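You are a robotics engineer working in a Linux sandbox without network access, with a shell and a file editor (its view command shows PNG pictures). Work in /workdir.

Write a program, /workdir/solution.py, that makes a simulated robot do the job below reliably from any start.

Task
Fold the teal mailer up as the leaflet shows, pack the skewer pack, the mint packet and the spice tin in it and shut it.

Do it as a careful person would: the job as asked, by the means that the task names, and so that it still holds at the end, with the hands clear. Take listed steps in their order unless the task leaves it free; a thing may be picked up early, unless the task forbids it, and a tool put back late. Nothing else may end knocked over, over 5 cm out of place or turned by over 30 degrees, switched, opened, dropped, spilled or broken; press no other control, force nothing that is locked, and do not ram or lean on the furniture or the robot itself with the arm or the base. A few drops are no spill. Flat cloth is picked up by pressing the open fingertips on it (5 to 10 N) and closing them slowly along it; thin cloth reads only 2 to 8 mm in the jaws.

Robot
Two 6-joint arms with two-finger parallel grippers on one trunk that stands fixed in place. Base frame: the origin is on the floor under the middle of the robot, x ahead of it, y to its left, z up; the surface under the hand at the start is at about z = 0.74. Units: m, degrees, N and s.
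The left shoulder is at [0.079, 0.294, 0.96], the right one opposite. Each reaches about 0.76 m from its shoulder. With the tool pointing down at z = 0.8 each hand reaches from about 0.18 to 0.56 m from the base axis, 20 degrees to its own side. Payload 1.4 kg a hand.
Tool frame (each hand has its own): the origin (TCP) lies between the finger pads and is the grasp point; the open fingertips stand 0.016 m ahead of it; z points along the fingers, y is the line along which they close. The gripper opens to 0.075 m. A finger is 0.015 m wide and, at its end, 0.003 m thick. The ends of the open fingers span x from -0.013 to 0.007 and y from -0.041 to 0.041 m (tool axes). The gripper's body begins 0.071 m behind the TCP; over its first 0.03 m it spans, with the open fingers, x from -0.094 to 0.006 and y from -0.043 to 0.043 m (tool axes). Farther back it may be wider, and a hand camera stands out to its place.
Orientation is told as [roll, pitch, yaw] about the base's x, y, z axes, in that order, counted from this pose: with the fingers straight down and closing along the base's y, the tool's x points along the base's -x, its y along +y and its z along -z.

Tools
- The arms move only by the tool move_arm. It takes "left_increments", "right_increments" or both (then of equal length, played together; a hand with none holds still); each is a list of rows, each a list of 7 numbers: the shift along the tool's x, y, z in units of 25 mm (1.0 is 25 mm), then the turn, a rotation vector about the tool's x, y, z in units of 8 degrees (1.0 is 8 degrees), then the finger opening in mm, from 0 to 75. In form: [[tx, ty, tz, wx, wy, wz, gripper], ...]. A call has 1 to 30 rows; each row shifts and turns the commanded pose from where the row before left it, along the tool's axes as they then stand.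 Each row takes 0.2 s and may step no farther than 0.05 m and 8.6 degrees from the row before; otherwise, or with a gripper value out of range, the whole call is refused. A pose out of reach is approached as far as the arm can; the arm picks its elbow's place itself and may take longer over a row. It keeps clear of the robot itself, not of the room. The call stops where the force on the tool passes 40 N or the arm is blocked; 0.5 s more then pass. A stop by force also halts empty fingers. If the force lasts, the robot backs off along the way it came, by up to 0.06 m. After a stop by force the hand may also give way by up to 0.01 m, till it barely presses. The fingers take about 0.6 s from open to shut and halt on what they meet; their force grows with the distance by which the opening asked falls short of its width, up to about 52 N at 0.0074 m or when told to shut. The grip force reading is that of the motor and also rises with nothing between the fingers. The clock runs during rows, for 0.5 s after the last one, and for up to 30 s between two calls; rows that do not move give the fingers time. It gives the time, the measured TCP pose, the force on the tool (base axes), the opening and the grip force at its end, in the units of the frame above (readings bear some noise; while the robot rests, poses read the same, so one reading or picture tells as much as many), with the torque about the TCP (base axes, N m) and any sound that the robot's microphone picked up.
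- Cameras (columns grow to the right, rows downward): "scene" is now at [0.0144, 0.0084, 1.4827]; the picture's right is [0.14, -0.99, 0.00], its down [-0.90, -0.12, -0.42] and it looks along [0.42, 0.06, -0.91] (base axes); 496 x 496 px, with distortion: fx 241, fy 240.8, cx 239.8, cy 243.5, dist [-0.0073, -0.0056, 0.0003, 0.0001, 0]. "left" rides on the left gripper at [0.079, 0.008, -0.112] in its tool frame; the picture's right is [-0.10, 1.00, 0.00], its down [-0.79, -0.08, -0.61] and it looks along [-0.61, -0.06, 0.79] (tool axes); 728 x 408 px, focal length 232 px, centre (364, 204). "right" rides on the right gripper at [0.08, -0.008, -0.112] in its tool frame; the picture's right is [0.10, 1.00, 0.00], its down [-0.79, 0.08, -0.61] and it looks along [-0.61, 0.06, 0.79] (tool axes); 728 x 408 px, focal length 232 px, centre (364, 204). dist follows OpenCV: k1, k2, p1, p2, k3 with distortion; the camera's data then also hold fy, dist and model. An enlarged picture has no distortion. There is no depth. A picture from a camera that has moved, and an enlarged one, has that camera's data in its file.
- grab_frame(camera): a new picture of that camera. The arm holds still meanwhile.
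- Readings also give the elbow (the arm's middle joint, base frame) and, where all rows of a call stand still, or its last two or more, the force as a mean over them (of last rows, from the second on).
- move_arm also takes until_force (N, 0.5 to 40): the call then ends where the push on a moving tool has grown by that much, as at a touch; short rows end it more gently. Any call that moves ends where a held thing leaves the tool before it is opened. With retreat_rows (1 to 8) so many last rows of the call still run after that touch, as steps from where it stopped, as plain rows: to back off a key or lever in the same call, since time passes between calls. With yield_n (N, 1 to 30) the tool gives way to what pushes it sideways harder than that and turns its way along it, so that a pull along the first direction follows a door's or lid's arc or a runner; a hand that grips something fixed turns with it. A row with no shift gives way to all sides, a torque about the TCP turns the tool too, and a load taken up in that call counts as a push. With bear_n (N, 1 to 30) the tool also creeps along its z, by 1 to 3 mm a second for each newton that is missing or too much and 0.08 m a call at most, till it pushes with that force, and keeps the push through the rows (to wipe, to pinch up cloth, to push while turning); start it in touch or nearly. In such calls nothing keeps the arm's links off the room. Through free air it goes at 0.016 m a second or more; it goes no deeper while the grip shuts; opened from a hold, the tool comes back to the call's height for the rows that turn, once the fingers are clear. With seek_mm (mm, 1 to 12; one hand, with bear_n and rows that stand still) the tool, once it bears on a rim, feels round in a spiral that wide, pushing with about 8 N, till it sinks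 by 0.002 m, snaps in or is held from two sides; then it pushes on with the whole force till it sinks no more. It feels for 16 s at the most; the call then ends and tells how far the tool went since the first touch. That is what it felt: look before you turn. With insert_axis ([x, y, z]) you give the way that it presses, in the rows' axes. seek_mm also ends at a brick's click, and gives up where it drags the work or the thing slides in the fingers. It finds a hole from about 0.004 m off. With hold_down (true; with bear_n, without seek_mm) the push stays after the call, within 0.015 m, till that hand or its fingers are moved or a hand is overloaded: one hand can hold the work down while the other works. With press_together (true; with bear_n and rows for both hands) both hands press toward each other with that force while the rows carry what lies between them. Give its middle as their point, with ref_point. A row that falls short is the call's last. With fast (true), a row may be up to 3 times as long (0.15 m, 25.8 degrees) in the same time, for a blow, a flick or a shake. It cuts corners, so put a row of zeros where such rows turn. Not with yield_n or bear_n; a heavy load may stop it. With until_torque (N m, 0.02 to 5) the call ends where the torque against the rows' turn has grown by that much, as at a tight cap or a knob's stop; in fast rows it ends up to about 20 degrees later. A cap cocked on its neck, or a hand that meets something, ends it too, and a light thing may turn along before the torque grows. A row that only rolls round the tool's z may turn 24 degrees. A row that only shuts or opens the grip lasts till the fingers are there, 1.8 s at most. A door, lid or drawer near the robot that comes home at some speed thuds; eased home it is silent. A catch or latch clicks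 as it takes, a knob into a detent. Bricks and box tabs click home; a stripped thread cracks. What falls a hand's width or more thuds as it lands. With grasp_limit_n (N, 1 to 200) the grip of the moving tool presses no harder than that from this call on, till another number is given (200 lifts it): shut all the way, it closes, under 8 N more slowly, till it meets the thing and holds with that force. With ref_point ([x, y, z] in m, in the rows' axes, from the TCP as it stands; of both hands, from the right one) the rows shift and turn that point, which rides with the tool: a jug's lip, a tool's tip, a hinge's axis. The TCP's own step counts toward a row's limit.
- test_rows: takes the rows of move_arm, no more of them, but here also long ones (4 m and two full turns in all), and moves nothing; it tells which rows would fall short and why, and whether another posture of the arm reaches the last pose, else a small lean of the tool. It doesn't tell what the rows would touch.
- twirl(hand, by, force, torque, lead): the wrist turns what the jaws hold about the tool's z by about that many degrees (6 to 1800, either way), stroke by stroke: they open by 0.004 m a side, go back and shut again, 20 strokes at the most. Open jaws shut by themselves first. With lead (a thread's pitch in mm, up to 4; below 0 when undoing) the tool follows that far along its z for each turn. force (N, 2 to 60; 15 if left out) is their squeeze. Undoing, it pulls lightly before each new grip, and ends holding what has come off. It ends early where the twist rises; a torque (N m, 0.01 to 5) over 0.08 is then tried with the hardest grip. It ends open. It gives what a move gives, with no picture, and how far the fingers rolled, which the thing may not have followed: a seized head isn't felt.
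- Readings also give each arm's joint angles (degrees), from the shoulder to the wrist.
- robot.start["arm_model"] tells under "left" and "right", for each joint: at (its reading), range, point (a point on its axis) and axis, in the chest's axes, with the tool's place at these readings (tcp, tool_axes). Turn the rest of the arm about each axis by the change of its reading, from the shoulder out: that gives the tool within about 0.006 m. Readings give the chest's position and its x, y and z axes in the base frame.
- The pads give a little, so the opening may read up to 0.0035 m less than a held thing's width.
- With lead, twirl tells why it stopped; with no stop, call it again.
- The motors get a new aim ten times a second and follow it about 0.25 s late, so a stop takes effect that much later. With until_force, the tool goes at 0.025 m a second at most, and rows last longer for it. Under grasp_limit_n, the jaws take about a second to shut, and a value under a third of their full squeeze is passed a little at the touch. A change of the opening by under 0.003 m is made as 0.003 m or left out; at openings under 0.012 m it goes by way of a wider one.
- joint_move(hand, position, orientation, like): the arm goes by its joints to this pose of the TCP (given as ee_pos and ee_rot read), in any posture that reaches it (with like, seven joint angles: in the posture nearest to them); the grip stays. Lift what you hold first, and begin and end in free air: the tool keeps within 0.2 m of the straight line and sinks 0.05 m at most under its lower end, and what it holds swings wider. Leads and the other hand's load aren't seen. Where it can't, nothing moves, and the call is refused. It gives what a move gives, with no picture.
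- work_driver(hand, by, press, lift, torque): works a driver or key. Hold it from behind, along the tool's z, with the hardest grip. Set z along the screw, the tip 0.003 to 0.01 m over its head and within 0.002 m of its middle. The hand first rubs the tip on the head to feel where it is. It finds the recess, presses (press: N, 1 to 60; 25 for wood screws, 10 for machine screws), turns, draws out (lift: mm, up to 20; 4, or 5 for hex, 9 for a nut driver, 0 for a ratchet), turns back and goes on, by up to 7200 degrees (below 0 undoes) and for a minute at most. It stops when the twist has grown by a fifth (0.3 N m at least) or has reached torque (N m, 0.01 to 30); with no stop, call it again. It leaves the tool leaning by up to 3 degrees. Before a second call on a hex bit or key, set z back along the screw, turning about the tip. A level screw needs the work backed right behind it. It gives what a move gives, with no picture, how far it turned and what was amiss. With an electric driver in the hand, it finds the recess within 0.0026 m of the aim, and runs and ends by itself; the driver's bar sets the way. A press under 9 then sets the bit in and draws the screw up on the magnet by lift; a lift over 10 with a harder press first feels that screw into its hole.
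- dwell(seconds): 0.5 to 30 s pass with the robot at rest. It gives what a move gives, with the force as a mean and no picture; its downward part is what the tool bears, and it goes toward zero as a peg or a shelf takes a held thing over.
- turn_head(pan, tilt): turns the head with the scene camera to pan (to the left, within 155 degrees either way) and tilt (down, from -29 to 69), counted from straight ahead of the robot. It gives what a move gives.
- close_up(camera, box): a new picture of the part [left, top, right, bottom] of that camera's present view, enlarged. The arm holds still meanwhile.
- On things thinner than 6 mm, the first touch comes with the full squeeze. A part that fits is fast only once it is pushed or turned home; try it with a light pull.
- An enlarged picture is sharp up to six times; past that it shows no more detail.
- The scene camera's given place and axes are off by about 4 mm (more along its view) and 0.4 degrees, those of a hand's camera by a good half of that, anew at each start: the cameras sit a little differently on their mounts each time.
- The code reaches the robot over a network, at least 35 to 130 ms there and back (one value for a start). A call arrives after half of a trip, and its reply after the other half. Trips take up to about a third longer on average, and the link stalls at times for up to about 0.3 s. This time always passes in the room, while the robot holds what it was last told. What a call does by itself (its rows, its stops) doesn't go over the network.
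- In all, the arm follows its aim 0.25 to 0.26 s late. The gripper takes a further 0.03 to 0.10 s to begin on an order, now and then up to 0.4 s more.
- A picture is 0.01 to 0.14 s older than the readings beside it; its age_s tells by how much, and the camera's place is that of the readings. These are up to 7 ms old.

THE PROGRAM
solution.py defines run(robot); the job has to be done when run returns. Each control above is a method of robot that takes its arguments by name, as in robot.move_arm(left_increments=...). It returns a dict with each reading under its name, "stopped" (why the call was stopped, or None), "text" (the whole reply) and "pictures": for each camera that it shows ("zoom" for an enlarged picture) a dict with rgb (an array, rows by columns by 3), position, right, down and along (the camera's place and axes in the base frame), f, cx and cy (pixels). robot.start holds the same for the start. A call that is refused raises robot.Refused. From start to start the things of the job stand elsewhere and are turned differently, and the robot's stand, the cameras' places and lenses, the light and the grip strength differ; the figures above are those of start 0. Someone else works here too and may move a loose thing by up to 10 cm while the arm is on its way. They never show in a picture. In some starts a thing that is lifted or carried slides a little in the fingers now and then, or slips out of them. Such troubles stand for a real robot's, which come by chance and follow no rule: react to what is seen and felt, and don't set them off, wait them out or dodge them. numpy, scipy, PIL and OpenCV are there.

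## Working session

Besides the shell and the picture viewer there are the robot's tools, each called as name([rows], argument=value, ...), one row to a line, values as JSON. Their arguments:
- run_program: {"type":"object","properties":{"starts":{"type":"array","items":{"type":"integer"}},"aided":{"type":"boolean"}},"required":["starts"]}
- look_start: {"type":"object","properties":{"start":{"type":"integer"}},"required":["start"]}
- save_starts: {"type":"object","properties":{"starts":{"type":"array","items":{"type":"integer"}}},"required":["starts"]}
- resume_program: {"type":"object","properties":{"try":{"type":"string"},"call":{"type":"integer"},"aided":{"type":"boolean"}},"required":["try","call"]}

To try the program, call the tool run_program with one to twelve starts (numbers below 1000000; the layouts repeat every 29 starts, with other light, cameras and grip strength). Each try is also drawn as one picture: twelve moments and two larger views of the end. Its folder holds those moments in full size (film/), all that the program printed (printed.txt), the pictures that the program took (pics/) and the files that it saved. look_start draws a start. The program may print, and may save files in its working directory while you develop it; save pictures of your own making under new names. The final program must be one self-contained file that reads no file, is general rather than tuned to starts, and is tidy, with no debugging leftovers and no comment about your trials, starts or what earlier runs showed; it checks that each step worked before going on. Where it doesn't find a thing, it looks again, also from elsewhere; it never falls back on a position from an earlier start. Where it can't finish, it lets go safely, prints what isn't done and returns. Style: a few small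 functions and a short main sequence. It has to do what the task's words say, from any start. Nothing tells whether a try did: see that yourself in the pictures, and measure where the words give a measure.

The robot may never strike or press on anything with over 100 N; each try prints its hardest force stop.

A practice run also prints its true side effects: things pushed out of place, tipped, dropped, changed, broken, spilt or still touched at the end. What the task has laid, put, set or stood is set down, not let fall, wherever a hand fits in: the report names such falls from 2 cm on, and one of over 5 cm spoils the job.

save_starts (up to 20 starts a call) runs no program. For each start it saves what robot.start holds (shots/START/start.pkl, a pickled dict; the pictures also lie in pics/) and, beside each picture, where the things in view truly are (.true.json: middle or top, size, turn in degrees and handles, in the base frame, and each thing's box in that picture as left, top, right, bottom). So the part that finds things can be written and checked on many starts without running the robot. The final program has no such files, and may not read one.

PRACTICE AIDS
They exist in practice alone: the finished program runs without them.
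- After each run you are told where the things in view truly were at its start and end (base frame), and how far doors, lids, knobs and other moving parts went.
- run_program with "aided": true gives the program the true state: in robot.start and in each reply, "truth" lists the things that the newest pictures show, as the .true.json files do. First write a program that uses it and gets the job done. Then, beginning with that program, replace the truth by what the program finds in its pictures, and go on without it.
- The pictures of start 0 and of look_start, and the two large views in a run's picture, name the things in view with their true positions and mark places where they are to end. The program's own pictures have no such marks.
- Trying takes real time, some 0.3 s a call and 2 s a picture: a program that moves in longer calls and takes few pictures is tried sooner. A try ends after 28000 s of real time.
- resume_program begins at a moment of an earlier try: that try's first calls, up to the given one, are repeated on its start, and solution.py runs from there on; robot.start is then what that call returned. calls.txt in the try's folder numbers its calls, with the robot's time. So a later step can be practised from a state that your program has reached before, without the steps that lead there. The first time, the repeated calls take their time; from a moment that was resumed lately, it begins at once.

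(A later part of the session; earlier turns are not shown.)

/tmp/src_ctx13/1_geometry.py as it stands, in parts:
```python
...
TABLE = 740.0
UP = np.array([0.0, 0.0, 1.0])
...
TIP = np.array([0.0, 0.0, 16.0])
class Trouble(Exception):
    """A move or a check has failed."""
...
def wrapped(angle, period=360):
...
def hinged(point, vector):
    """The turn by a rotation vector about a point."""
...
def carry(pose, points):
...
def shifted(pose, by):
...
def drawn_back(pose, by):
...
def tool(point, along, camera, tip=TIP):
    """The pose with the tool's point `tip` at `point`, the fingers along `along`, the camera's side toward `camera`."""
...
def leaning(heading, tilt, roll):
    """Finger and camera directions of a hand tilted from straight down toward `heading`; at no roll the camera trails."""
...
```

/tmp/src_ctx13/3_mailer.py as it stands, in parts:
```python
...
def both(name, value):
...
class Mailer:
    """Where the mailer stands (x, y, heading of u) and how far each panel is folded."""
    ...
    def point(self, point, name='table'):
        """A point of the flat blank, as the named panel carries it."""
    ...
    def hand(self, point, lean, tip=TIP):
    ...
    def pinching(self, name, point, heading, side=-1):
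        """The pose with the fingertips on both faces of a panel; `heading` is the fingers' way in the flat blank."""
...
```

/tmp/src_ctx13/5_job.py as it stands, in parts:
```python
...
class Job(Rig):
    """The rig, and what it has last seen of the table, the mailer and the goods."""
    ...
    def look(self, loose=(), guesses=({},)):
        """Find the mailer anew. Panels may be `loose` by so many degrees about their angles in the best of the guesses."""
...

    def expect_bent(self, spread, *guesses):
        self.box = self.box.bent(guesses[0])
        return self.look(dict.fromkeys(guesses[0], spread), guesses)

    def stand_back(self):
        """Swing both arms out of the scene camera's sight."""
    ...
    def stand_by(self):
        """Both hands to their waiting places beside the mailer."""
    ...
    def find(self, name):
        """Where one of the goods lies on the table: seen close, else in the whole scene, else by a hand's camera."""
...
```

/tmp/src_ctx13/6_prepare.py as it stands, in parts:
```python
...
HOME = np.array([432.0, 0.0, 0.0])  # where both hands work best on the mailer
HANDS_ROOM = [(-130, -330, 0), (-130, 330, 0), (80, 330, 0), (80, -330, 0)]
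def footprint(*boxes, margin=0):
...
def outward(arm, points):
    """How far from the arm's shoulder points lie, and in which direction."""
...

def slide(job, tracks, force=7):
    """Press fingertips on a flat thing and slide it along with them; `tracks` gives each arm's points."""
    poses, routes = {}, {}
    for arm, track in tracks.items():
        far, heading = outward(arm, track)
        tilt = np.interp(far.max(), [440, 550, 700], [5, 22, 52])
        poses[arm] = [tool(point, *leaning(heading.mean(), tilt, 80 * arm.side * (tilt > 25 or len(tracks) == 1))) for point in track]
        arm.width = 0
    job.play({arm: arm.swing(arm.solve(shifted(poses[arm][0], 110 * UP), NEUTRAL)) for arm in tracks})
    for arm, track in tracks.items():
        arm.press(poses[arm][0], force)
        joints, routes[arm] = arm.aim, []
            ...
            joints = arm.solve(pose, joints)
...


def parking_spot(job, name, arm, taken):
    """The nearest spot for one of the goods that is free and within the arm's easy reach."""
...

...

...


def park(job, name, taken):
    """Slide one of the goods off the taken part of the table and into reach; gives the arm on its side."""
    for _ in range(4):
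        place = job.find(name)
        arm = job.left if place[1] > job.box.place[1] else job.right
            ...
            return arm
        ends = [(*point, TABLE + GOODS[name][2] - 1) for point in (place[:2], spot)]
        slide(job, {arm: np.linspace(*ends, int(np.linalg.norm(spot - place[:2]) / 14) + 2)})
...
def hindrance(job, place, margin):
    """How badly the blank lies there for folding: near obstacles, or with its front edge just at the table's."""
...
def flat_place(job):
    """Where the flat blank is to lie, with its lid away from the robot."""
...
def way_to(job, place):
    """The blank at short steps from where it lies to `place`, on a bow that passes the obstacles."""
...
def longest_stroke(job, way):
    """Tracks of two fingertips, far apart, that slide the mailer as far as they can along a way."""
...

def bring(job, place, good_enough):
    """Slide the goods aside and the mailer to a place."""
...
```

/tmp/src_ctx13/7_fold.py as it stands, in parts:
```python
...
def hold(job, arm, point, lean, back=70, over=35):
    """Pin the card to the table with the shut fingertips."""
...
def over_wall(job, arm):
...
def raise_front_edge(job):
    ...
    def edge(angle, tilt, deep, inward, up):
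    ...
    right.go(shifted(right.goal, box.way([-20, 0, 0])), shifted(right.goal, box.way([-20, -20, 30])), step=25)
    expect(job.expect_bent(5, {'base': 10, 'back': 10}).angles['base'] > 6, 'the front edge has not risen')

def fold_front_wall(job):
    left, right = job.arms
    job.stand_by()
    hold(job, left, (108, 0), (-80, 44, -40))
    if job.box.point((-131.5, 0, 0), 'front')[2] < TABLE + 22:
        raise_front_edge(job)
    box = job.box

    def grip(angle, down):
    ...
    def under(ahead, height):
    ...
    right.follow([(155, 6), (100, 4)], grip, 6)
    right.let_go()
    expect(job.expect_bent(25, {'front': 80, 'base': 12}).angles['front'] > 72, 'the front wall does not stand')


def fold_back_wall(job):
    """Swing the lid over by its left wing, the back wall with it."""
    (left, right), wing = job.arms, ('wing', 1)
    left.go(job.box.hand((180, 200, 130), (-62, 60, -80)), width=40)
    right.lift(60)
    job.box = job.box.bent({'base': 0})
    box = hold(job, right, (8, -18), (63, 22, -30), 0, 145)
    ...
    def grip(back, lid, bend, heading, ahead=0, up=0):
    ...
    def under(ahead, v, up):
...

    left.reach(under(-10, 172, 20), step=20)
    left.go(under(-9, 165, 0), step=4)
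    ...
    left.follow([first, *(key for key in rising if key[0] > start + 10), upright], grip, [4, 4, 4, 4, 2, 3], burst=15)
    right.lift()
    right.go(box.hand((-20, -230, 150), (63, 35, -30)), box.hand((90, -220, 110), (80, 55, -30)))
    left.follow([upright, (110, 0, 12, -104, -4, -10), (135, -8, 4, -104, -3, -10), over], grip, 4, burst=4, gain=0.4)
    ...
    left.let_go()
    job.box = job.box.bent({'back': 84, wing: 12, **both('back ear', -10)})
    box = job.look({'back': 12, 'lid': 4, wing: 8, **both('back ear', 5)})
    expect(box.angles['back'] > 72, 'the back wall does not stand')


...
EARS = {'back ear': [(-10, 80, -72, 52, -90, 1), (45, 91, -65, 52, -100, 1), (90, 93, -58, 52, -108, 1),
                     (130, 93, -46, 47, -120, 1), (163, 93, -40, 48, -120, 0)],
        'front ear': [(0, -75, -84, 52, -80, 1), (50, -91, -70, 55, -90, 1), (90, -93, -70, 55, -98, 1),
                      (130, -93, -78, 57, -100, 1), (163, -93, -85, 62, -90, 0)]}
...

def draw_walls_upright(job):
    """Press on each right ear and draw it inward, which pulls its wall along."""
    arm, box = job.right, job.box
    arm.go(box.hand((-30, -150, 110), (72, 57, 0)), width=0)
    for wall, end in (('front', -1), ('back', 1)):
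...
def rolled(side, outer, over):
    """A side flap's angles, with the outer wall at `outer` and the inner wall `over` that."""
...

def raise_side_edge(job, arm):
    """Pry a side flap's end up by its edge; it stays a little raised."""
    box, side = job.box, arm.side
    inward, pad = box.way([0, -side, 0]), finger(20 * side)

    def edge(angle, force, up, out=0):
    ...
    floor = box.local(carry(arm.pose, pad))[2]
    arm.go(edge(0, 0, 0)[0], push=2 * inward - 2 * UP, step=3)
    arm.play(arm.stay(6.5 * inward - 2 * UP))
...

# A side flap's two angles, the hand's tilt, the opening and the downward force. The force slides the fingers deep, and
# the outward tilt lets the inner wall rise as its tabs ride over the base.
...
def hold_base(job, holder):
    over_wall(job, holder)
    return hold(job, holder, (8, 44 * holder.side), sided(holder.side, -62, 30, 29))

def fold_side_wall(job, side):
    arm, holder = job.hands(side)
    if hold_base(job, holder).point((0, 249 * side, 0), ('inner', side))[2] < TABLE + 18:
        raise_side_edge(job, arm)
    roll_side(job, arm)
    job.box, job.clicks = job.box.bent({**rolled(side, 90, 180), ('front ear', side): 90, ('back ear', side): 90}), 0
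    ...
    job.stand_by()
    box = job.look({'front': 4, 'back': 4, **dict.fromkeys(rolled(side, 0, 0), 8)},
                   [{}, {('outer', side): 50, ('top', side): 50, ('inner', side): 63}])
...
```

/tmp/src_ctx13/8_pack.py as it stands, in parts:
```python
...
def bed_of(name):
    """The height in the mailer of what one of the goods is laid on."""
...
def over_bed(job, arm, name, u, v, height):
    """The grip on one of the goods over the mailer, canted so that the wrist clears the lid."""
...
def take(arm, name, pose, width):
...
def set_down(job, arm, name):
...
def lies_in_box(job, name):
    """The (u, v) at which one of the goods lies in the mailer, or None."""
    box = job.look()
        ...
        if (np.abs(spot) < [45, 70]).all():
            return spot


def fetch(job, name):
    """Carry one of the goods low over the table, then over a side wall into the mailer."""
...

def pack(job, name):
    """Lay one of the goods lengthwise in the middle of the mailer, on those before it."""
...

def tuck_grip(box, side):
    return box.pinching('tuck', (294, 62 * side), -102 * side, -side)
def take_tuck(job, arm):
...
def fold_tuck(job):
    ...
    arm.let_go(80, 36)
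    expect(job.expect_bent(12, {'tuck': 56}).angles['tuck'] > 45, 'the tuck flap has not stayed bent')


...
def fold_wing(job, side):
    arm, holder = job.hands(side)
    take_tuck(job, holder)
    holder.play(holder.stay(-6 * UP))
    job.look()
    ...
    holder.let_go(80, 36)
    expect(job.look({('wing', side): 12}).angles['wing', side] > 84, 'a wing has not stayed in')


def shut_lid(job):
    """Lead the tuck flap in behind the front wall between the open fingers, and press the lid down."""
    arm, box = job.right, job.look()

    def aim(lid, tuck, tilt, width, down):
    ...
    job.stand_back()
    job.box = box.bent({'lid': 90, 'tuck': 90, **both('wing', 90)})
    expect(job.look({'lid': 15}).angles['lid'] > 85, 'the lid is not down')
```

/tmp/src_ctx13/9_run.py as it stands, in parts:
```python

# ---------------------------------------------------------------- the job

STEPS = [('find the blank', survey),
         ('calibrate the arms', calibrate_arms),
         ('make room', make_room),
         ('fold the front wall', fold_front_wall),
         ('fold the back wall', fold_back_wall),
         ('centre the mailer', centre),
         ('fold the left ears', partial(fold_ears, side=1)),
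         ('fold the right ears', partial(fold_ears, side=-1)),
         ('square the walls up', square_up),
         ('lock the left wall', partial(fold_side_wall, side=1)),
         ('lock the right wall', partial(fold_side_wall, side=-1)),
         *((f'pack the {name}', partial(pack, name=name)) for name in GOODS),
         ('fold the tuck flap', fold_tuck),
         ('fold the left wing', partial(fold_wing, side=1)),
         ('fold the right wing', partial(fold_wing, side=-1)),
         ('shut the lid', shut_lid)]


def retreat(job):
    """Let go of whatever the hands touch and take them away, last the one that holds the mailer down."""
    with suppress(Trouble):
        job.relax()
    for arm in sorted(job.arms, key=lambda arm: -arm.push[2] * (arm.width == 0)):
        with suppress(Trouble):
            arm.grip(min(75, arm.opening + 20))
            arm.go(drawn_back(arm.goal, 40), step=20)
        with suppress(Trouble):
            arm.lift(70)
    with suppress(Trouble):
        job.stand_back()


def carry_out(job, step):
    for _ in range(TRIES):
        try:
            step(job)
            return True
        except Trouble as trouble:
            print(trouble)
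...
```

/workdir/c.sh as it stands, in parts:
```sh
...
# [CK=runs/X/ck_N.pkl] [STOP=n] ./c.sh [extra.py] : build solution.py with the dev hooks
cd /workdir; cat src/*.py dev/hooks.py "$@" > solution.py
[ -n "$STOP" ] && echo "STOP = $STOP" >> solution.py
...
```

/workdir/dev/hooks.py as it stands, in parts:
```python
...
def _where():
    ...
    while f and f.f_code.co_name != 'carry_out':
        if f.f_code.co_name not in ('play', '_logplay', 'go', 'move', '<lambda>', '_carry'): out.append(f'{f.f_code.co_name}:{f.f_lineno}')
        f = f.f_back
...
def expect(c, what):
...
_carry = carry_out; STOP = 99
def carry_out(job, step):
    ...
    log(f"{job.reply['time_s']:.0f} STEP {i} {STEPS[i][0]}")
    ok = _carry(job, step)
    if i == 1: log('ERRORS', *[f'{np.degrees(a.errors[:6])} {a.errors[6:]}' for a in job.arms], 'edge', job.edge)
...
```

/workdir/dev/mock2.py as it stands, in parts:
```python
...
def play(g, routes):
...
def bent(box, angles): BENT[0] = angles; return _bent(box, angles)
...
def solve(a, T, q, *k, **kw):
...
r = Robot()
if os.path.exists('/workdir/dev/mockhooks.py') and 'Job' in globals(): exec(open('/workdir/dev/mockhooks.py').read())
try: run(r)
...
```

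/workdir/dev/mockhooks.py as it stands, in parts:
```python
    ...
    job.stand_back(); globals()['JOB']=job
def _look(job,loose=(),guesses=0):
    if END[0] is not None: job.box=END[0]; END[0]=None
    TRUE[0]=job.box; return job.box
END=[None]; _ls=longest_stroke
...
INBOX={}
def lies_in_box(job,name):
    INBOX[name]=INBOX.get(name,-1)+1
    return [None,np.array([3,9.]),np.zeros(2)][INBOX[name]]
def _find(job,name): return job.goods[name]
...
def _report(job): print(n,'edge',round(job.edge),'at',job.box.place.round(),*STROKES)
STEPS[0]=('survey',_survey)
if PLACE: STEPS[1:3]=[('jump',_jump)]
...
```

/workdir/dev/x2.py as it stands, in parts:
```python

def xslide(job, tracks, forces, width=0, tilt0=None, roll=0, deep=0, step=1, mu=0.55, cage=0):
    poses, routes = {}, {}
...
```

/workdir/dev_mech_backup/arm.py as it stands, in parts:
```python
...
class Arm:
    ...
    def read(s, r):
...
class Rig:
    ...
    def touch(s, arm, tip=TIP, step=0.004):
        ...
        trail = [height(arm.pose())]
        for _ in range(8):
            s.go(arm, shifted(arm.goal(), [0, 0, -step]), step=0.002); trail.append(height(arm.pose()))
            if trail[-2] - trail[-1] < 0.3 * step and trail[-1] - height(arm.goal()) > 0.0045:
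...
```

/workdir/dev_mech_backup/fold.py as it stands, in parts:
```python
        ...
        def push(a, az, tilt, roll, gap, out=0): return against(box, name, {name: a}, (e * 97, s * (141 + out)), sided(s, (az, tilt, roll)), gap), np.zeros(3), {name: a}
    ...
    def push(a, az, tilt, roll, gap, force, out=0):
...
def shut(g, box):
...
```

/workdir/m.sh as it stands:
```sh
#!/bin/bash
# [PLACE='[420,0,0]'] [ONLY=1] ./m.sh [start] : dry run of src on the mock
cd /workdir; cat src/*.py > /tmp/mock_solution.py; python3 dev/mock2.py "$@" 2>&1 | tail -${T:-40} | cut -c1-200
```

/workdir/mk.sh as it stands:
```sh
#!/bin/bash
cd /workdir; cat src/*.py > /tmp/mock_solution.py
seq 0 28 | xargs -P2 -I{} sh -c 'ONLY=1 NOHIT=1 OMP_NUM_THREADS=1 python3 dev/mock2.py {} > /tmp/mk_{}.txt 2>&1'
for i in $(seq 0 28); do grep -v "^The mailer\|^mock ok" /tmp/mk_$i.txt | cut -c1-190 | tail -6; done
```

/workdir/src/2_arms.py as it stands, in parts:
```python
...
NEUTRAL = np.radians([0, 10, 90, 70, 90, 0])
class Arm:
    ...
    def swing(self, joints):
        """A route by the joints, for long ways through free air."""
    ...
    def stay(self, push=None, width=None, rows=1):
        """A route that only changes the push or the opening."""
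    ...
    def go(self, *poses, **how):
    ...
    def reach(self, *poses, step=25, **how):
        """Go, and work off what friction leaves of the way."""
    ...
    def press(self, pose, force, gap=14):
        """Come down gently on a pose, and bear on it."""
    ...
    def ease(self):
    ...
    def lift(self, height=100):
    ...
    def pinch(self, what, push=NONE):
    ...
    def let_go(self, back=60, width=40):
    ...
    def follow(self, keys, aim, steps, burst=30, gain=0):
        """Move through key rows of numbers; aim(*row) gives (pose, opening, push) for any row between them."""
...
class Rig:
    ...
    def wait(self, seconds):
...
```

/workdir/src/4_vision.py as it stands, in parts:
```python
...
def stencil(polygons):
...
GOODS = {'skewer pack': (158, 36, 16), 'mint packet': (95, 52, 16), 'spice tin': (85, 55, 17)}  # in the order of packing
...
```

View /tmp/m.png

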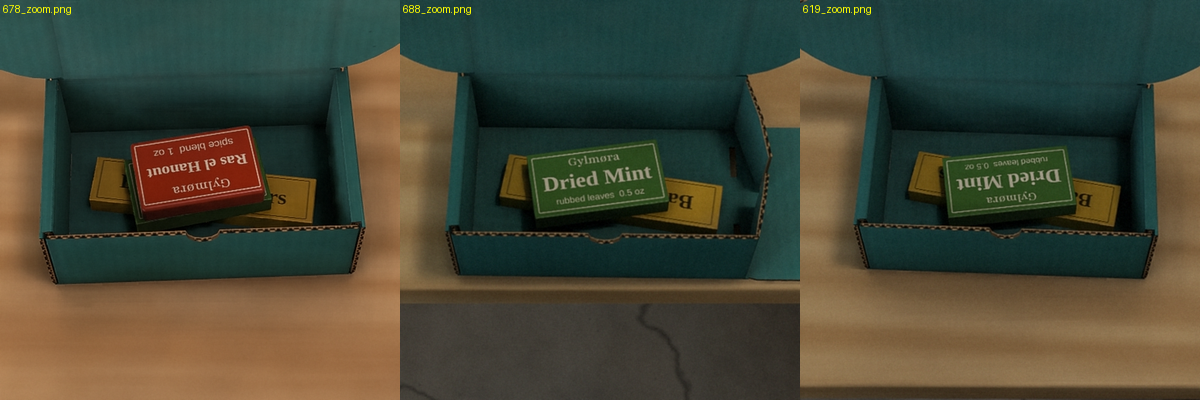

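```bash
cd /workdir && python3 - <<'E'
import re
def sub(f, a, b):
    s=open(f).read(); assert s.count(a)==1, (f, a, s.count(a)); open(f,'w').write(s.replace(a,b))
def between(f, a, b, new):
    s=open(f).read(); i=s.index(a); j=s.index(b,i) if b else len(s); open(f,'w').write(s[:i]+new+s[j:])
f='src/6_prepare.py'
between(f,'def slide(job','def parking_spot','''def slide(job, tracks):
    """Press fingertips on a flat thing and slide it slowly along with them; `tracks` gives each arm's points.

    The finger with the longer way to go presses harder."""
    poses, routes = {}, {}
    ways = {arm: np.linalg.norm(np.diff(track, axis=0), axis=1).sum() for arm, track in tracks.items()}
    for arm, track in tracks.items():
        far, heading = outward(arm, track)
        tilt = np.interp(far.max(), [440, 550, 700], [5, 22, 52])
        lean = leaning(heading.mean(), tilt, 80 * arm.side * (tilt > 25 or len(tracks) == 1))
        points = np.vstack([np.linspace(a, b, 3, endpoint=False) for a, b in zip(track, track[1:])] + [track[-1]])
        poses[arm], arm.width = [tool(point, *lean) for point in points], 0
    job.play({arm: arm.swing(arm.solve(shifted(poses[arm][0], 110 * UP), NEUTRAL)) for arm in tracks})
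    for arm in tracks:
        force = 4 + 5.5 * ways[arm] / max(ways.values())
        arm.press(poses[arm][0], force, 18)
        joints, routes[arm] = arm.aim, []
        for pose, ahead in zip(poses[arm], np.gradient([carry(pose, TIP) for pose in poses[arm]], axis=0)):
            joints = arm.solve(pose, joints)
            routes[arm].append((joints, 0, force * (0.55 * ahead / (np.linalg.norm(ahead) + 0.2) - UP)))
    with suppress(Trouble):  # a finger that drops off an edge can stop the arm
        job.play(routes)
    for arm in tracks:
        arm.lift()
    job.stand_back()


''')
sub(f,'''    for _ in range(4):
        place = job.find(name)''','''    for _ in range(8):
        place = job.find(name)''')
sub(f,'TABLE + GOODS[name][2] - 1)','TABLE + GOODS[name][2] - 5)')
between(f,'def bring(job',None,'''def shove(job, way):
    """Slide the flat blank along a way, as far as one stroke goes."""
    tracks = longest_stroke(job, way)
    slide(job, tracks)
    job.box = way[int(0.7 * len(tracks[job.left]))]


def haul(job, way):
    """Pinch the standing front wall from above, and lead the mailer along a way by it."""
    arm = job.left if way[0].place[1] > way[-1].place[1] else job.right
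    poses = [box.pinching('front', (-112, 0), -25 * arm.side, arm.side) for box in way]
    arm.width = 40
    arm.play(arm.swing(arm.solve(shifted(drawn_back(poses[0], 60), [0, 90 * arm.side, 30]), NEUTRAL)))
    arm.go(drawn_back(poses[0], 60))
    arm.reach(drawn_back(poses[0], 26))
    arm.reach(poses[0], step=8)
    arm.pinch('front wall')
    arm.reach(*poses[1:], step=6)
    job.box = way[-1]
    arm.let_go()
    arm.go(shifted(arm.goal, [0, 90 * arm.side, 30]))
    job.stand_back()


def bring(job, place, good_enough):
    """Slide the goods aside and the mailer to a place."""
    job.stand_back()
    for _ in range(20):
        job.look()
        way = way_to(job, place)
        taken = footprint(*way[1:], margin=12) | stencil([box.point(HANDS_ROOM) for box in (way[-1], Mailer(HOME))])
        for name in list(job.goods):
            job.find(name)
        for name in list(job.goods):
            park(job, name, taken)
        if good_enough(job.look().place):
            return
        (haul if job.box.angles['front'] > 70 else shove)(job, way_to(job, place))
    raise Trouble('the mailer does not go to its place')


def make_room(job):
    place = flat_place(job)
    for name in GOODS:
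        job.find(name)
    bring(job, place, lambda now: (np.abs(now - place) < [10, 15, 3]).all() and hindrance(job, now, 4) <= hindrance(job, place, 12))


def centre(job):
    bring(job, HOME, lambda now: (np.abs(now - HOME) < [10, 14, 3]).all())


def get_ready(job):
    """Bring the mailer back if it is off its place, and put the hands beside it."""
    flat = job.box.angles['back'] < 70
    if (np.abs(job.box.place - (flat_place(job) if flat else HOME)) > ([25, 30, 8] if flat else [18, 24, 6])).any():
        (make_room if flat else centre)(job)
    job.stand_by()
''')

f='src/7_fold.py'
sub(f,'''    left, right = job.arms
    job.stand_by()
    hold(job, left''','''    left, right = job.arms
    get_ready(job)
    job.box = job.box.bent({'base': max(job.box.angles['base'], job.box.angles['back'])})
    hold(job, left''')
sub(f,'''    right.let_go()
    expect(job.expect_bent(25, {'front': 80, 'base': 12}).angles['front'] > 72, 'the front wall does not stand')
''','''    right.let_go()
    job.stand_by()


def check_front_wall(job):
    box = job.guess({'front': 22, 'base': 4, 'back': 4}, [(80, 12, 12), (35, 12, 12), (0, 12, 12), (0, 0, 0)])
    expect(box.angles['front'] > 72, 'the front wall does not stand')
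''')
sub(f,"expect(job.expect_bent(5, {'base': 10, 'back': 10}).angles['base'] > 6, 'the front edge has not risen')",
      "expect(job.guess({'base': 5, 'back': 5}, [(10, 10)]).angles['base'] > 6, 'the front edge has not risen')")
sub(f,'''    left.go(job.box.hand((180, 200, 130), (-62, 60, -80)), width=40)
    right.lift(60)
''','''    get_ready(job)
    left.go(job.box.hand((170, 230, 160), (-62, 60, -80)), width=40)
''')
between(f,'    left.reach(under(-10, 172, 20), step=20)','    right.lift()\n','''    rising = [(13, 2, 30, -73, 0, 2), (35, 3, 27, -82, -1, 2), (60, 3, 26, -92, -1.5, 2), (80, 0, 18, -102, -2, 0)]
    first = (start + 2, *(np.interp(start + 2, np.array(rising)[:, 0], column) for column in np.array(rising).T[1:]))
    upright, over = (86, 0, 16, -102, -2, -9), (158, -14, 0, -100, 0, -10)
    if start < 22:
        left.reach(under(-10, 172, 20), step=20)
        left.go(under(-9, 165, 0), step=4)
        left.go(under(2, 122, 0), step=8)
    else:
        left.reach(drawn_back(grip(*first)[0], 70), drawn_back(grip(*first)[0], 10), step=15)
    left.go(grip(*first)[0], width=14, step=5)
    left.pinch('wing')
    left.follow([first, *(key for key in rising if key[0] > start + 10), upright], grip, [4, 4, 4, 4, 2, 3], burst=15)
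''')
sub(f,'''    job.box = job.box.bent({'back': 84, wing: 12, **both('back ear', -10)})
    box = job.look({'back': 12, 'lid': 4, wing: 8, **both('back ear', 5)})
    expect(box.angles['back'] > 72, 'the back wall does not stand')
''','''

def check_back_wall(job):
    loose = {'back': 10, 'base': 3, 'lid': 4, ('wing', 1): 8, **both('back ear', 5)}
    box = job.guess(loose, [(84, 0, 0, 12, -10, -10), *((back, 0, 0, 12, 0, 0) for back in (60, 38, 14)), (12, 12, 0, 0, 0, 0)])
    expect(box.angles['back'] > 72, 'the back wall does not stand')
''')
sub(f,'''    job.stand_by()
    over_wall(job, holder)
    job.box = hold(job, holder, (12''','''    get_ready(job)
    over_wall(job, holder)
    job.box = hold(job, holder, (12''')
sub(f,'''    job.stand_by()
    box = job.look({'front': 12, 'back': 12, **{(ear, side): 45 for ear in EARS}})
''','''    job.stand_by()


def check_ears(job, side):
    box = job.look({'front': 12, 'back': 12, **{(ear, side): 50 for ear in EARS}})
''')
sub(f,'''    draw_walls_upright(job)
    job.stand_by()
    box = job.expect_bent(12, {'front': 82, 'back': 82})
''','''    get_ready(job)
    draw_walls_upright(job)
    job.stand_by()


def check_square(job):
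    box = job.guess({'front': 12, 'back': 12}, [(82, 82)])
''')
sub(f,'''def raise_side_edge(job, arm):
    """Pry a side flap's end up by its edge; it stays a little raised."""
    box, side = job.box, arm.side
''','''def raise_side_edge(job, arm, holder):
    """Pry a side flap's end up by its edge, so that it stays a little raised; tells whether the finger kept its hold."""
    box, side, down = job.box, arm.side, holder.push
''')
between(f,"    arm.go(edge(0, 0, 0)[0], push=2 * inward","# A side flap's two angles",'''    arm.go(edge(0, 0, 0)[0], push=2 * inward - 4 * UP, step=3)
    job.play({arm: arm.stay(8.5 * inward - 3 * UP), holder: holder.stay(down - 2.5 * inward)})
    arm.follow([(0, 8.5, -1), (4, 8.5, 1), (30, 8, 1), (68, 6, 1)], edge, [3.5, 9, 9], burst=4)
    job.wait(2)
    held = (carry(arm.pose, pad) - carry(arm.goal, pad)) @ inward < 10
    holder.play(holder.stay(down))
    arm.follow([(68, 3, 0), (35, 0, 0)], edge, 8)
    arm.go(shifted(arm.goal, -40 * inward), step=25)
    return held


''')
sub(f,'''    if hold_base(job, holder).point((0, 249 * side, 0), ('inner', side))[2] < TABLE + 18:
        raise_side_edge(job, arm)
''','''    get_ready(job)
    if hold_base(job, holder).point((0, 249 * side, 0), ('inner', side))[2] < TABLE + 18:
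        expect(raise_side_edge(job, arm, holder), 'the finger has slipped off the side flap')
        job.box = job.box.bent(rolled(side, 1, 25))
''')
between(f,"    box = job.look({'front': 4, 'back': 4, **dict.fromkeys(rolled(side, 0, 0), 8)},",None,'''

def check_side_wall(job, side):
    states = [(90, 180), (50, 113), (50, 60), (50, 25), (25, 25), (1, 25), (0, 0)]
    box = job.guess({**dict.fromkeys(rolled(side, 0, 0), 10), 'front': 4, 'back': 4}, [rolled(side, *state).values() for state in states])
    expect(box.angles['outer', side] > 83 and box.angles['top', side] + box.angles['inner', side] > 160, 'a side wall has not locked')
''')

f='src/5_job.py'
sub(f,'''    def expect_bent(self, spread, *guesses):
        self.box = self.box.bent(guesses[0])
        return self.look(dict.fromkeys(guesses[0], spread), guesses)
''','''    def guess(self, loose, states):
        """Look, trying rows of angles for the loose panels."""
        return self.look(loose, [dict(zip(loose, state)) for state in states])
''')

f='src/8_pack.py'
sub(f,'''    """The (u, v) at which one of the goods lies in the mailer, or None."""''','''    """The (u, v) and the heading with which one of the goods lies in the mailer, or None."""''')
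sub(f,"            return spot\n","            return np.array([*spot, place[2] - box.place[2]])\n")
between(f,'def pack(job','def tuck_grip','''def regrasp(job, name, spot):
    """Take one of the goods up in the mailer, with the hand that it is turned for, and lay it in the middle."""
    arm = min(job.arms, key=lambda arm: abs(wrapped(spot[2] + 81 * arm.side, 180)))
    turn = np.radians(np.clip(wrapped(spot[2] + 81 * arm.side, 180), -12, 12))
    pose, arm.width = over_bed(job, arm, name, *spot[:2], 1), GOODS[name][1] + 18
    arm.play(arm.swing(arm.solve(over_bed(job, arm, name, -15, 230 * arm.side, 110), NEUTRAL)))
    arm.go(over_bed(job, arm, name, *spot[:2], 96 - bed_of(name)))
    take(arm, name, hinged(carry(pose, TIP), turn * UP) @ pose, arm.width)
    set_down(job, arm, name)


def pack(job, name):
    """Lay one of the goods lengthwise in the middle of the mailer, on those before it."""
    job.stand_back()
    spot = lies_in_box(job, name)
    if (np.abs(job.box.place - HOME) > [25, 40, 8]).any():
        centre(job)
    if spot is None:
        fetch(job, name)
    else:
        regrasp(job, name, spot)


def check_packed(job, name):
    spot = lies_in_box(job, name)
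    expect(spot is not None, f'the {name} is not in the mailer')
    job.goods.pop(name, None)
    expect(abs(spot[0]) < 12 and abs(spot[1]) < min(85 - GOODS[name][0] / 2, 20), f'the {name} does not lie in the middle')


''')
sub(f,'''    job.stand_by()
    box, arm = job.look({'lid': 4''','''    get_ready(job)
    box, arm = job.look({'lid': 4''')
sub(f,'''    expect(job.expect_bent(12, {'tuck': 56}).angles['tuck'] > 45, 'the tuck flap has not stayed bent')
''','''

def check_tuck(job):
    expect(job.guess({'tuck': 14, 'lid': 4}, [(56,), (15,)]).angles['tuck'] > 45, 'the tuck flap has not stayed bent')
''')
sub(f,'''    take_tuck(job, holder)
    holder.play''','''    get_ready(job)
    take_tuck(job, holder)
    holder.play''')
sub(f,'''    expect(job.look({('wing', side): 12}).angles['wing', side] > 84, 'a wing has not stayed in')
''','''

def check_wing(job, side):
    box = job.guess({('wing', side): 14, 'lid': 4}, [(90,), (50,), (10,)])
    expect(box.angles['wing', side] > 84, 'a wing has not stayed in')
''')
sub(f,'''    arm, box = job.right, job.look()
''','''    get_ready(job)
    arm, box = job.right, job.look()
''')
between(f,"    job.box = box.bent({'lid': 90, 'tuck': 90",None,'''

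def check_lid(job):
    box = job.guess({'lid': 12, 'tuck': 12}, [(90, 90), (70, 90), (50, 65), (25, 60), (0, 56)])
    expect(box.angles['lid'] > 85, 'the lid is not down')
''')
open('src/9_run.py','w').write('''

# ---------------------------------------------------------------- the job

def for_both_sides(what, act, check):
    return [(what.format(word), partial(act, side=side), partial(check, side=side)) for word, side in (('left', 1), ('right', -1))]


STEPS = [('find the blank', survey, None),
         ('calibrate the arms', calibrate_arms, None),
         ('make room', make_room, None),
         ('fold the front wall', fold_front_wall, check_front_wall),
         ('fold the back wall', fold_back_wall, check_back_wall),
         ('centre the mailer', centre, None),
         *for_both_sides('fold the {} ears', fold_ears, check_ears),
         ('square the walls up', square_up, check_square),
         *for_both_sides('lock the {} wall', fold_side_wall, check_side_wall),
         *((f'pack the {name}', partial(pack, name=name), partial(check_packed, name=name)) for name in GOODS),
         ('fold the tuck flap', fold_tuck, check_tuck),
         *for_both_sides('fold the {} wing', fold_wing, check_wing),
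         ('shut the lid', shut_lid, check_lid)]
TRIES = 5


def put_back(arm):
    """Set what a hand still carries down where it was taken."""
    pose, arm.fetched = arm.fetched, None
    if pose is not None and arm.opening > 20:
        arm.go(*(shifted(stage, (TABLE + 120 - stage[2, 3]) * UP) for stage in (arm.goal, pose)), step=25, turn=6)
        arm.press(pose, 1)


def retreat(job):
    """Let go of whatever the hands touch and take them away, last the one that holds the mailer down."""
    for arm in sorted(job.arms, key=lambda arm: -arm.push[2] * (arm.width == 0)):
        with suppress(Trouble):
            put_back(arm)
        with suppress(Trouble):
            arm.ease()
            arm.grip(min(75, arm.opening + 14))
            arm.go(drawn_back(arm.goal, 40), step=20)
        with suppress(Trouble):
            arm.lift(70)
    with suppress(Trouble):
        job.stand_back()


def attempt(job, action):
    try:
        action(job)
        return True
    except Trouble as trouble:
        print(trouble)
        retreat(job)
        return False


def carry_out(job, act, check):
    """Try a step until it is done. Where it has a check, that alone tells, and what it sees guides the next try."""
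    for _ in range(TRIES):
        acted = attempt(job, act)
        if attempt(job, check) if check else acted:
            return True
    return False


def run(robot):
    job = Job(robot)
    for number, (_, act, check) in enumerate(STEPS):
        if not carry_out(job, act, check):
            print('Not done:', ', '.join(step[0] for step in STEPS[number:]))
            return
    print('The mailer is folded, packed and shut.')
''')
f='dev/hooks.py'
sub(f,'''def carry_out(job, step):
    i = [s for _, s in STEPS].index(step)''','''def carry_out(job, step, check):
    i = [s[1] for s in STEPS].index(step)''')
sub(f,"ok = _carry(job, step)","ok = _carry(job, step, check)")
sub(f,"'<lambda>', '_carry')","'<lambda>', '_carry', 'attempt', 'guess')")
f='dev/mockhooks.py'
between(f,"STEPS[0]=('survey'","def xslide",'''STEPS[0]=('survey',_survey,None)
if PLACE: STEPS[1:3]=[('jump',_jump,None)]
if ONLY: STEPS[1:]=[STEPS[2]]
STEPS.insert(2 if ONLY or PLACE else 3,('report',_report,None))
def carry_out(job,step,check):
    try: step(job); check and check(job)
    except Trouble as t: print('TROUBLE',t); return False
    return True

if os.environ.get('STEPS'): STEPS[3:]=[STEPS[i] for i in eval(os.environ['STEPS'])]
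''' ) if 'def xslide' in open(f).read() else between(f,"STEPS[0]=('survey'",None,'''STEPS[0]=('survey',_survey,None)
if PLACE: STEPS[1:3]=[('jump',_jump,None)]
if ONLY: STEPS[1:]=[STEPS[2]]
STEPS.insert(2 if ONLY or PLACE else 3,('report',_report,None))
def carry_out(job,step,check):
    try: step(job); check and check(job)
    except Trouble as t: print('TROUBLE',t); return False
    return True

if os.environ.get('STEPS'): STEPS[3:]=[STEPS[i] for i in eval(os.environ['STEPS'])]
''')
sub(f,'''def _look(job,loose=(),guesses=0):
    if END[0] is not None: job.box=END[0]; END[0]=None
''','''def _look(job,loose=(),guesses=({},)):
    if END[0] is not None: job.box=END[0]; END[0]=None
    job.box=job.box.bent(guesses[0])
''')
sub(f,"return [None,np.array([3,9.]),np.zeros(2)][INBOX[name]]","return [None,np.zeros(3),np.array([3,9.,85 if 'sk' in name else 95]),np.zeros(3)][INBOX[name]]")
E
tail -25 dev/mock2.py; ./m.sh 0
```

```text
                except Trouble: print('MOCK short', h, s.cmd[a][:3, 3])
                a.limits = lim
                s.q[a] = np.clip(s.q[a], s.qc[a] - FRICTION[0], s.qc[a] - FRICTION[1]); s.r[h + '_width'] = max(r[6], 2.5) / 1000
            F = a.forward(s.q[a])[0]; s.r[h + '_ee_pos'] = list(F[:3, 3] / 1000); s.r[h + '_ee_rot'] = list(Rotation.from_matrix(F[:3, :3] * [-1, 1, -1]).as_euler('xyz', degrees=True))
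            s.r[h + '_joint angles'] = list(np.insert(np.degrees(s.q[a]), 2, 0))
        s.t += 0.6 + 0.2 * max(len(kw.get(h + '_increments', [])) for h in ('left', 'right')); s.r['time_s'] = round(s.t, 1); s.r['heard'] = os.environ.get('SOUND','click, click')
        return dict(s.r)
    def dwell(s, seconds): s.t += seconds; return dict(s.r)
    def joint_move(s, **kw): return dict(s.r)
    def turn_head(s, **kw): return dict(s.r)
    def grab_frame(s, camera): return {'pictures': {camera: s.start['pictures'][camera]}}
    def close_up(s, camera, box): return {'pictures': {'zoom': s.start['pictures'][camera]}}
if os.path.exists('log.txt'): os.remove('log.txt')
r = Robot()
if os.path.exists('/workdir/dev/mockhooks.py') and 'Job' in globals(): exec(open('/workdir/dev/mockhooks.py').read())
try: run(r)
finally:
    G = {}
    for (k, kind), (d, what) in worst.items():
        if kind.startswith('hit') and os.environ.get('NOHIT'): continue
        if kind.startswith('hit') and 'finger' in what and not os.environ.get('ALL'): continue
        G.setdefault((k.split(':')[0], kind, what.split('[')[0] if kind == 'leaned' else ' '.join(what.split()[:2])), []).append((d, k.split(':')[1].split('<')[0] + ('<' + k.split('<')[1] if k.split(':')[0] in ('hold', 'push_flap') else ''), what))
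    for (f, kind, w), L in G.items(): print(f, kind, round((max if kind == 'leaned' else min)(L)[0]), L[0][2], 'at', ','.join(sorted({l[1] for l in L})))
    pickle.dump(LOW, open('/tmp/low.pkl', 'wb'))
print('mock ok', round(r.t), 's')
0 edge 204 at [425.   0.   0.] skew>[ 325. -370.] mint>[385. 415.] spic>[280. 490.] s3/380/362
TROUBLE the finger has slipped off the side flap
Not done: lock the left wall, lock the right wall, pack the skewer pack, pack the mint packet, pack the spice tin, fold the tuck flap, fold the left wing, fold the right wing, shut the lid
fold_front_wall ELBOW 18 right at 1145,1146,1147
fold_front_wall TRUNK CMD 15 right at 1146,1147
fold_front_wall leaned 11 right[ 16.  81.  44.  85.  27. -56.] at 1153,1155
hold hit front 0 right body 80 at 1087<fold_back_wall:1171
push_flap arms 14 cam-body at 1219<fold_ears:1241,1220<fold_ears:1241
draw_walls_upright hit ('wing', -1) 1 right body 0 at 1263,1264
mock ok 468 s
```

```bash
cd /workdir && cat >> dev/mockhooks.py <<'E'
_rse=raise_side_edge
def raise_side_edge(*a): _rse(*a); return True
E
for p in '[390,130,10]' '[385,60,4]' '[345,-30,0]' '[520,40,-10]' '[440,-100,8]'; do echo "== $p"; PLACE=$p STATE=1 STEPS='[5]' ./m.sh 0; done; echo; PLACE='[432,0,0]' STATE=1 STEPS='[9,10,11,11,12,12,13,14,15,16,17]' ./m.sh 0
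```

```text
== [390,130,10]
0 edge 204 at [390. 130.  10.]
The mailer is folded, packed and shut.
stand_by TRUNK CMD 21 left at 812
mock ok 58 s
== [385,60,4]
0 edge 204 at [385.  60.   4.]
The mailer is folded, packed and shut.
mock ok 55 s
== [345,-30,0]
0 edge 204 at [345. -30.   0.]
The mailer is folded, packed and shut.
stand_by TRUNK CMD 20 left at 812
haul hit tuck 0 right l3 0 at 1033,1035
mock ok 55 s
== [520,40,-10]
0 edge 204 at [520.  40. -10.]
The mailer is folded, packed and shut.
mock ok 56 s
== [440,-100,8]
0 edge 204 at [ 440. -100.    8.]
The mailer is folded, packed and shut.
mock ok 56 s

0 edge 204 at [432.   0.   0.]
The mailer is folded, packed and shut.
glide arms 2 l3-l3 at 316
press_home arms 9 l3-l3 at 1340
press_home hit ('inner', 1) 1 left body 90 at 1340
press_home hit ('outer', 1) 2 left body 90 at 1340
press_home hit ('top', 1) 3 left body 90 at 1340
fold_side_wall hit ('outer', 1) 2 left body 90 at 1365
fold_side_wall hit ('top', 1) 3 left body 90 at 1365
press_home hit ('inner', -1) 1 right body 90 at 1340
press_home hit ('outer', -1) 2 right body 90 at 1340
press_home hit ('top', -1) 3 right body 90 at 1340
fold_side_wall hit ('outer', -1) 2 right body 90 at 1365
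fold_side_wall hit ('top', -1) 3 right body 90 at 1365
fold_tuck leaned 4 right[  12.   40.  138.  -85.   23. -104.] at 1494
mock ok 464 s
```

```bash
cd /workdir && cat /tmp/s2.py; cat dev/ld.py | cut -c1-220; grep -n "l3" dev/geo2.py | cut -c1-260
```

```text
exec(open('/workdir/dev/ld.py').read())
job=load_ck('/workdir/runs/070_start12/ck_9.pkl')
for a in job.arms: a.errors[:]=0
side=1; arm,holder=job.hands(side)
S={'front':86,'back':86,**both('front ear',90),**both('back ear',90),('wing',1):12,('wing',-1):12,**rolled(-1,90,180)}
boxes=[Mailer(p).bent(S) for p in ([432,0,0],[418,18,4],[446,-18,-4])]
R=[]
for box in boxes:
    L=[]; q=NEUTRAL
    for outer,over,tilt,width,_ in ROLL_UP[-1:]+ROLL_IN:
        point=box.local(box.bent(rolled(side,outer,over)).point((18,223*side,0),('inner',side)))
        q=arm.solve(box.astride(side,point,tilt,38,finger(-side*width/2)),q); L.append(arm_pts(arm,q,width))
    q=arm.solve(box.astride(side,(18,94.5,16),-11,38,finger(-9)),q); L.append(arm_pts(arm,q,18))
    L.append(arm_pts(arm,q+arm.forward(q)[1][:3].T@(-14*UP)/STIFFNESS,18)); R.append([L[i] for i in (3,5,6,7)])
def score(x,show=False):
    out=[]
    for box,L in zip(boxes,R):
        try: q=holder.solve(box.hand((x[0],-x[1],5),sided(-1,*x[2:])),NEUTRAL,2)
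        except Trouble: return -99
        P=arm_pts(holder,q,0); C=arm_pts(holder,q+holder.forward(q)[1][:3].T@(-16*UP)/STIFFNESS,0)
        g=min(gap(P,l) for l in L[:3]); c=min(gap(C,l) for l in L)
        b=min(box_gap(box,{k:v[v[:,2]>TABLE+25] for k,v in P.items() if k!='l1'}),(99,))
        out.append(min(g[0]-8,c[0]-2,2*b[0]))
        if show: print(g,c,b)
    return min(out)
x=np.array([8,44,-62,30,29.]); print(x,score(x,True)); best=score(x); rng=np.random.default_rng(0); t=time.time()
while time.time()-t<150:
    y=np.round(x+rng.normal(size=5)*[6,5,8,4,10]*rng.choice([.5,1,2])); s=score(y)
    if s>best: x,best=y,s
print(x,score(x,True))
import pickle,glob,sys,time
for f in sorted(glob.glob('/workdir/src/*.py')): exec(open(f).read())
np.set_printoptions(precision=1,suppress=True,linewidth=200)
def load_ck(p):
    ck=pickle.load(open(p,'rb'))
    class Old: start=ck['start']; Refused=RuntimeError
    job=Job(Old); job.__dict__.update(ck['job']); job.box=Mailer(*ck['box'])
    for a,d in zip(job.arms,ck['arms']): a.__dict__.update(d)
    return job
exec(open('/workdir/dev/geo2.py').read())
def box_gap(box,parts,skip=()):
    best=(99,'','')
    for k,X in parts.items():
        if k in skip or k=='l1': continue
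        for n,p in PANELS.items():
            Y=seen_from(box.frame(n),X); d=np.hypot(np.maximum((Y[:,:2]@p.sides[:,:2].T+p.sides[:,2]).max(1),0),np.maximum(abs(Y[:,2]-1.5)-1.5,0)).min()
            if d<best[0]: best=(round(d),k,n)
    return best
```

```bash
cd /workdir && nproc && sed -i 's/out.append(min(g\[0\]-8,c\[0\]-2,2\*b\[0\]))/out.append(min(g[0],c[0]+6,4*b[0]-12))/; s/default_rng(0)/default_rng(int(sys.argv[1]))/; s/print(x,score(x,True)); best/best/' /tmp/s2.py && for i in 1 2 3 4; do (OMP_NUM_THREADS=1 python3 /tmp/s2.py $i > /tmp/s2_$i.txt 2>&1 &) ; done; sleep 175; tail -n 4 /tmp/s2_?.txt | cut -c1-200
```

```text
2
==> /tmp/s2_1.txt <==
(np.float64(15.071772392102845), np.str_('l3'), np.str_('l3')) (np.float64(43.21788945228809), np.str_('l3'), np.str_('l3')) (7, 'body', ('inner', -1))
(np.float64(14.69333363356861), np.str_('l3'), np.str_('l3')) (np.float64(42.700178837098754), np.str_('l3'), np.str_('l3')) (7, 'body', ('inner', -1))
(np.float64(15.131192136312313), np.str_('l3'), np.str_('l3')) (np.float64(43.33425050390242), np.str_('l3'), np.str_('l3')) (7, 'body', ('inner', -1))
[  8.  36. -68.  34.  20.] 14.69333363356861

==> /tmp/s2_2.txt <==
(np.float64(13.865724235844532), np.str_('l3'), np.str_('l3')) (np.float64(41.868337736627645), np.str_('l3'), np.str_('l3')) (7, 'body', ('inner', -1))
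(np.float64(13.153666345061419), np.str_('l3'), np.str_('l3')) (np.float64(41.49447678307894), np.str_('l3'), np.str_('l3')) (7, 'body', ('inner', -1))
(np.float64(14.12626027277534), np.str_('l3'), np.str_('l3')) (np.float64(41.94786741462046), np.str_('l3'), np.str_('l3')) (7, 'body', ('inner', -1))
[ 13.  42. -64.  32.  22.] 13.153666345061419

==> /tmp/s2_3.txt <==
(np.float64(17.228719205810087), np.str_('finger'), np.str_('body')) (np.float64(49.446009993551904), np.str_('l3'), np.str_('l3')) (8, 'body', ('top', -1))
(np.float64(17.229136122427036), np.str_('finger'), np.str_('body')) (np.float64(48.870538963252756), np.str_('l3'), np.str_('l3')) (8, 'l3', 'tuck')
(np.float64(17.228344257903665), np.str_('finger'), np.str_('body')) (np.float64(50.12265695112747), np.str_('l3'), np.str_('l3')) (8, 'body', ('top', -1))
[ 20.  27. -66.  39.  19.] 17.228344257903665

==> /tmp/s2_4.txt <==
(np.float64(18.84514042689426), np.str_('finger'), np.str_('body')) (np.float64(62.692667241135716), np.str_('l3'), np.str_('l3')) (8, 'body', ('inner', -1))
(np.float64(18.845466162241244), np.str_('finger'), np.str_('body')) (np.float64(60.38359562098926), np.str_('l3'), np.str_('l3')) (8, 'body', ('inner', -1))
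(np.float64(18.844874141200826), np.str_('finger'), np.str_('body')) (np.float64(64.4485708340977), np.str_('l3'), np.str_('l3')) (8, 'body', ('inner', -1))
[ 34.  11. -65.  50.  31.] 18.844874141200826
```

```bash
cd /workdir && sed -i 's/return hold(job, holder, (8, 44 \* holder.side), sided(holder.side, -62, 30, 29))/return hold(job, holder, (11, 33 * holder.side), sided(holder.side, -67, 36, 20))/' src/7_fold.py && PLACE='[432,0,0]' STATE=1 STEPS='[9,10]' ./m.sh 0 | grep -v "body 90"; PLACE='[418,20,5]' STATE=1 SOUND='' STEPS='[9,10]' ./m.sh 0 | grep -v "body 90"; FAST=1 ./mk.sh 2>&1 | cut -c1-150 | grep -v "^The\|^mock" | head -40
```

```text
0 edge 204 at [432.   0.   0.]
The mailer is folded, packed and shut.
glide arms 15 l3-l3 at 316
mock ok 146 s
0 edge 204 at [418.  20.   5.]
The mailer is folded, packed and shut.
glide arms 12 l3-l3 at 316
unhold arms 18 l3-finger at 1098
draw_walls_upright hit ('wing', -1) 1 right body 0 at 1263,1264
hold hit tuck 1 right l3 0 at 1087<hold_base:1345
fold_side_wall hit tuck 4 right l3 0 at 1369
unhold hit tuck 4 right l3 0 at 1097
press_home arms 19 l3-l3 at 1340
mock ok 184 s
0 edge 204 at [425.   0.   0.] skew>[ 325. -370.] mint>[385. 415.] spic>[280. 490.] s3/380/362
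1 edge 288 at [400.   0.   0.] skew>[ 475. -370.] mint>[460. 490.] spic>[385. 400.] s15/365/455
2 edge 196 at [395. 100.   6.] skew>[ 460. -400.] spic>[295. 490.] s7/381/365
3 edge 272 at [425.   0.   4.] skew>[ 460. -430.] spic>[445. 505.] s22/323/452
4 edge 192 at [415.   0.   0.] CLASH5 skew>[ 430. -415.] mint>[280. 565.] spic>[295. 415.] CLASH5 s18/380/400
5 edge 216 at [425.   0.   0.] mint>[415. 400.] spic>[490. 520.] spic>[355. 520.] s5/380/378
6 edge 200 at [385. 130.  10.] CLASH2543 mint>[340. 505.] mint>[280. 490.] spic>[460. 505.] CLASH2543 s15/288/382 CLASH1526 spic>[400. 520.] CLASH1526
7 edge 200 at [405.  80.   4.] skew>[ 475. -415.] mint>[460. 475.] spic>[280. 475.] s7/382/383
8 edge 276 at [420. 130.  10.] CLASH777 mint>[490. 490.] mint>[325. 490.] spic>[445. 505.] CLASH777 s25/283/528 s21/331/599 mint>[490. 400.] spic>[340
9 edge 192 at [425.   0.   0.] skew>[ 310. -400.] mint>[490. 385.] s15/361/473
10 edge 272 at [430.   0.   0.] skew>[ 475. -430.] mint>[475. 445.] spic>[340. 400.] s3/380/367
11 edge 216 at [395. 120.   8.] skew>[ 385. -415.] spic>[460. 490.] s7/380/381
12 edge 196 at [385.  30.   2.] skew>[ 355. -385.] mint>[445. 430.] spic>[280. 460.] s15/380/372
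13 edge 204 at [420.  20.   2.] mint>[340. 415.] spic>[475. 415.] s14/380/384
14 edge 332 at [425.   0.   0.] skew>[ 430. -370.] mint>[400. 505.] spic>[415. 610.] s17/393/525 mint>[400. 490.] s26/284/522 s3/380/370
15 edge 204 at [425.   0.   0.] skew>[ 475. -430.] mint>[460. 400.] s11/385/418
16 edge 260 at [425.   0.   0.] skew>[ 490. -385.] spic>[490. 400.] s32/281/483 s15/361/400
17 edge 196 at [420.  20.   2.] skew>[ 310. -385.] spic>[280. 400.] spic>[280. 460.] s17/369/446
18 edge 200 at [425.   0.  -0.] skew>[ 445. -415.] mint>[475. 430.] spic>[295. 430.] s32/283/554 s19/342/427
19 edge 192 at [410.  60.   4.] mint>[280. 445.] spic>[475. 460.] s12/385/418
20 edge 212 at [425.   0.  -0.] skew>[ 370. -430.] mint>[280. 460.] s31/283/526 s13/382/448
21 edge 228 at [425.  -0.   2.] skew>[ 385. -430.] mint>[490. 385.] s13/381/365
22 edge 284 at [440.  -0.   2.] mint>[475. 445.] spic>[355. 445.] s31/286/528 s23/286/486
23 edge 216 at [395. 100.   6.] skew>[ 310. -370.] mint>[445. 520.] s23/349/575 s12/354/498
24 edge 324 at [425.   0.   0.] skew>[ 460. -460.] mint>[475. 475.] spic>[385. 400.] s30/291/528 s24/288/504
25 edge 284 at [395.  -0.   0.] skew>[ 445. -430.] mint>[445. 535.] s32/303/542 s20/342/457
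26 edge 192 at [425.   0.   0.] skew>[ 475. -430.] spic>[280. 445.] s13/380/363
27 edge 228 at [405.  70.   4.] skew>[ 295. -385.] mint>[475. 445.] s9/379/428
28 edge 272 at [430.   0.   0.] mint>[415. 565.] s6/380/367
```

```bash
cd /workdir && sed -i 's/hold(job, holder, (11, 33 \* holder.side), sided(holder.side, -67, 36, 20))/hold(job, holder, (7, 34 * holder.side), sided(holder.side, -66, 35, 20))/' src/7_fold.py && PLACE='[418,20,5]' STATE=1 SOUND='' STEPS='[9,10]' ./m.sh 0 | grep -v "body 90"; ./c.sh
```

```text
0 edge 204 at [418.  20.   5.]
The mailer is folded, packed and shut.
glide arms 8 l3-l3 at 316
press_home arms 14 l3-l3 at 1340
unhold arms 16 l3-finger at 1098
draw_walls_upright hit ('wing', -1) 1 right body 0 at 1263,1264
hold hit tuck 1 right l3 0 at 1087<hold_base:1345
mock ok 184 s
```

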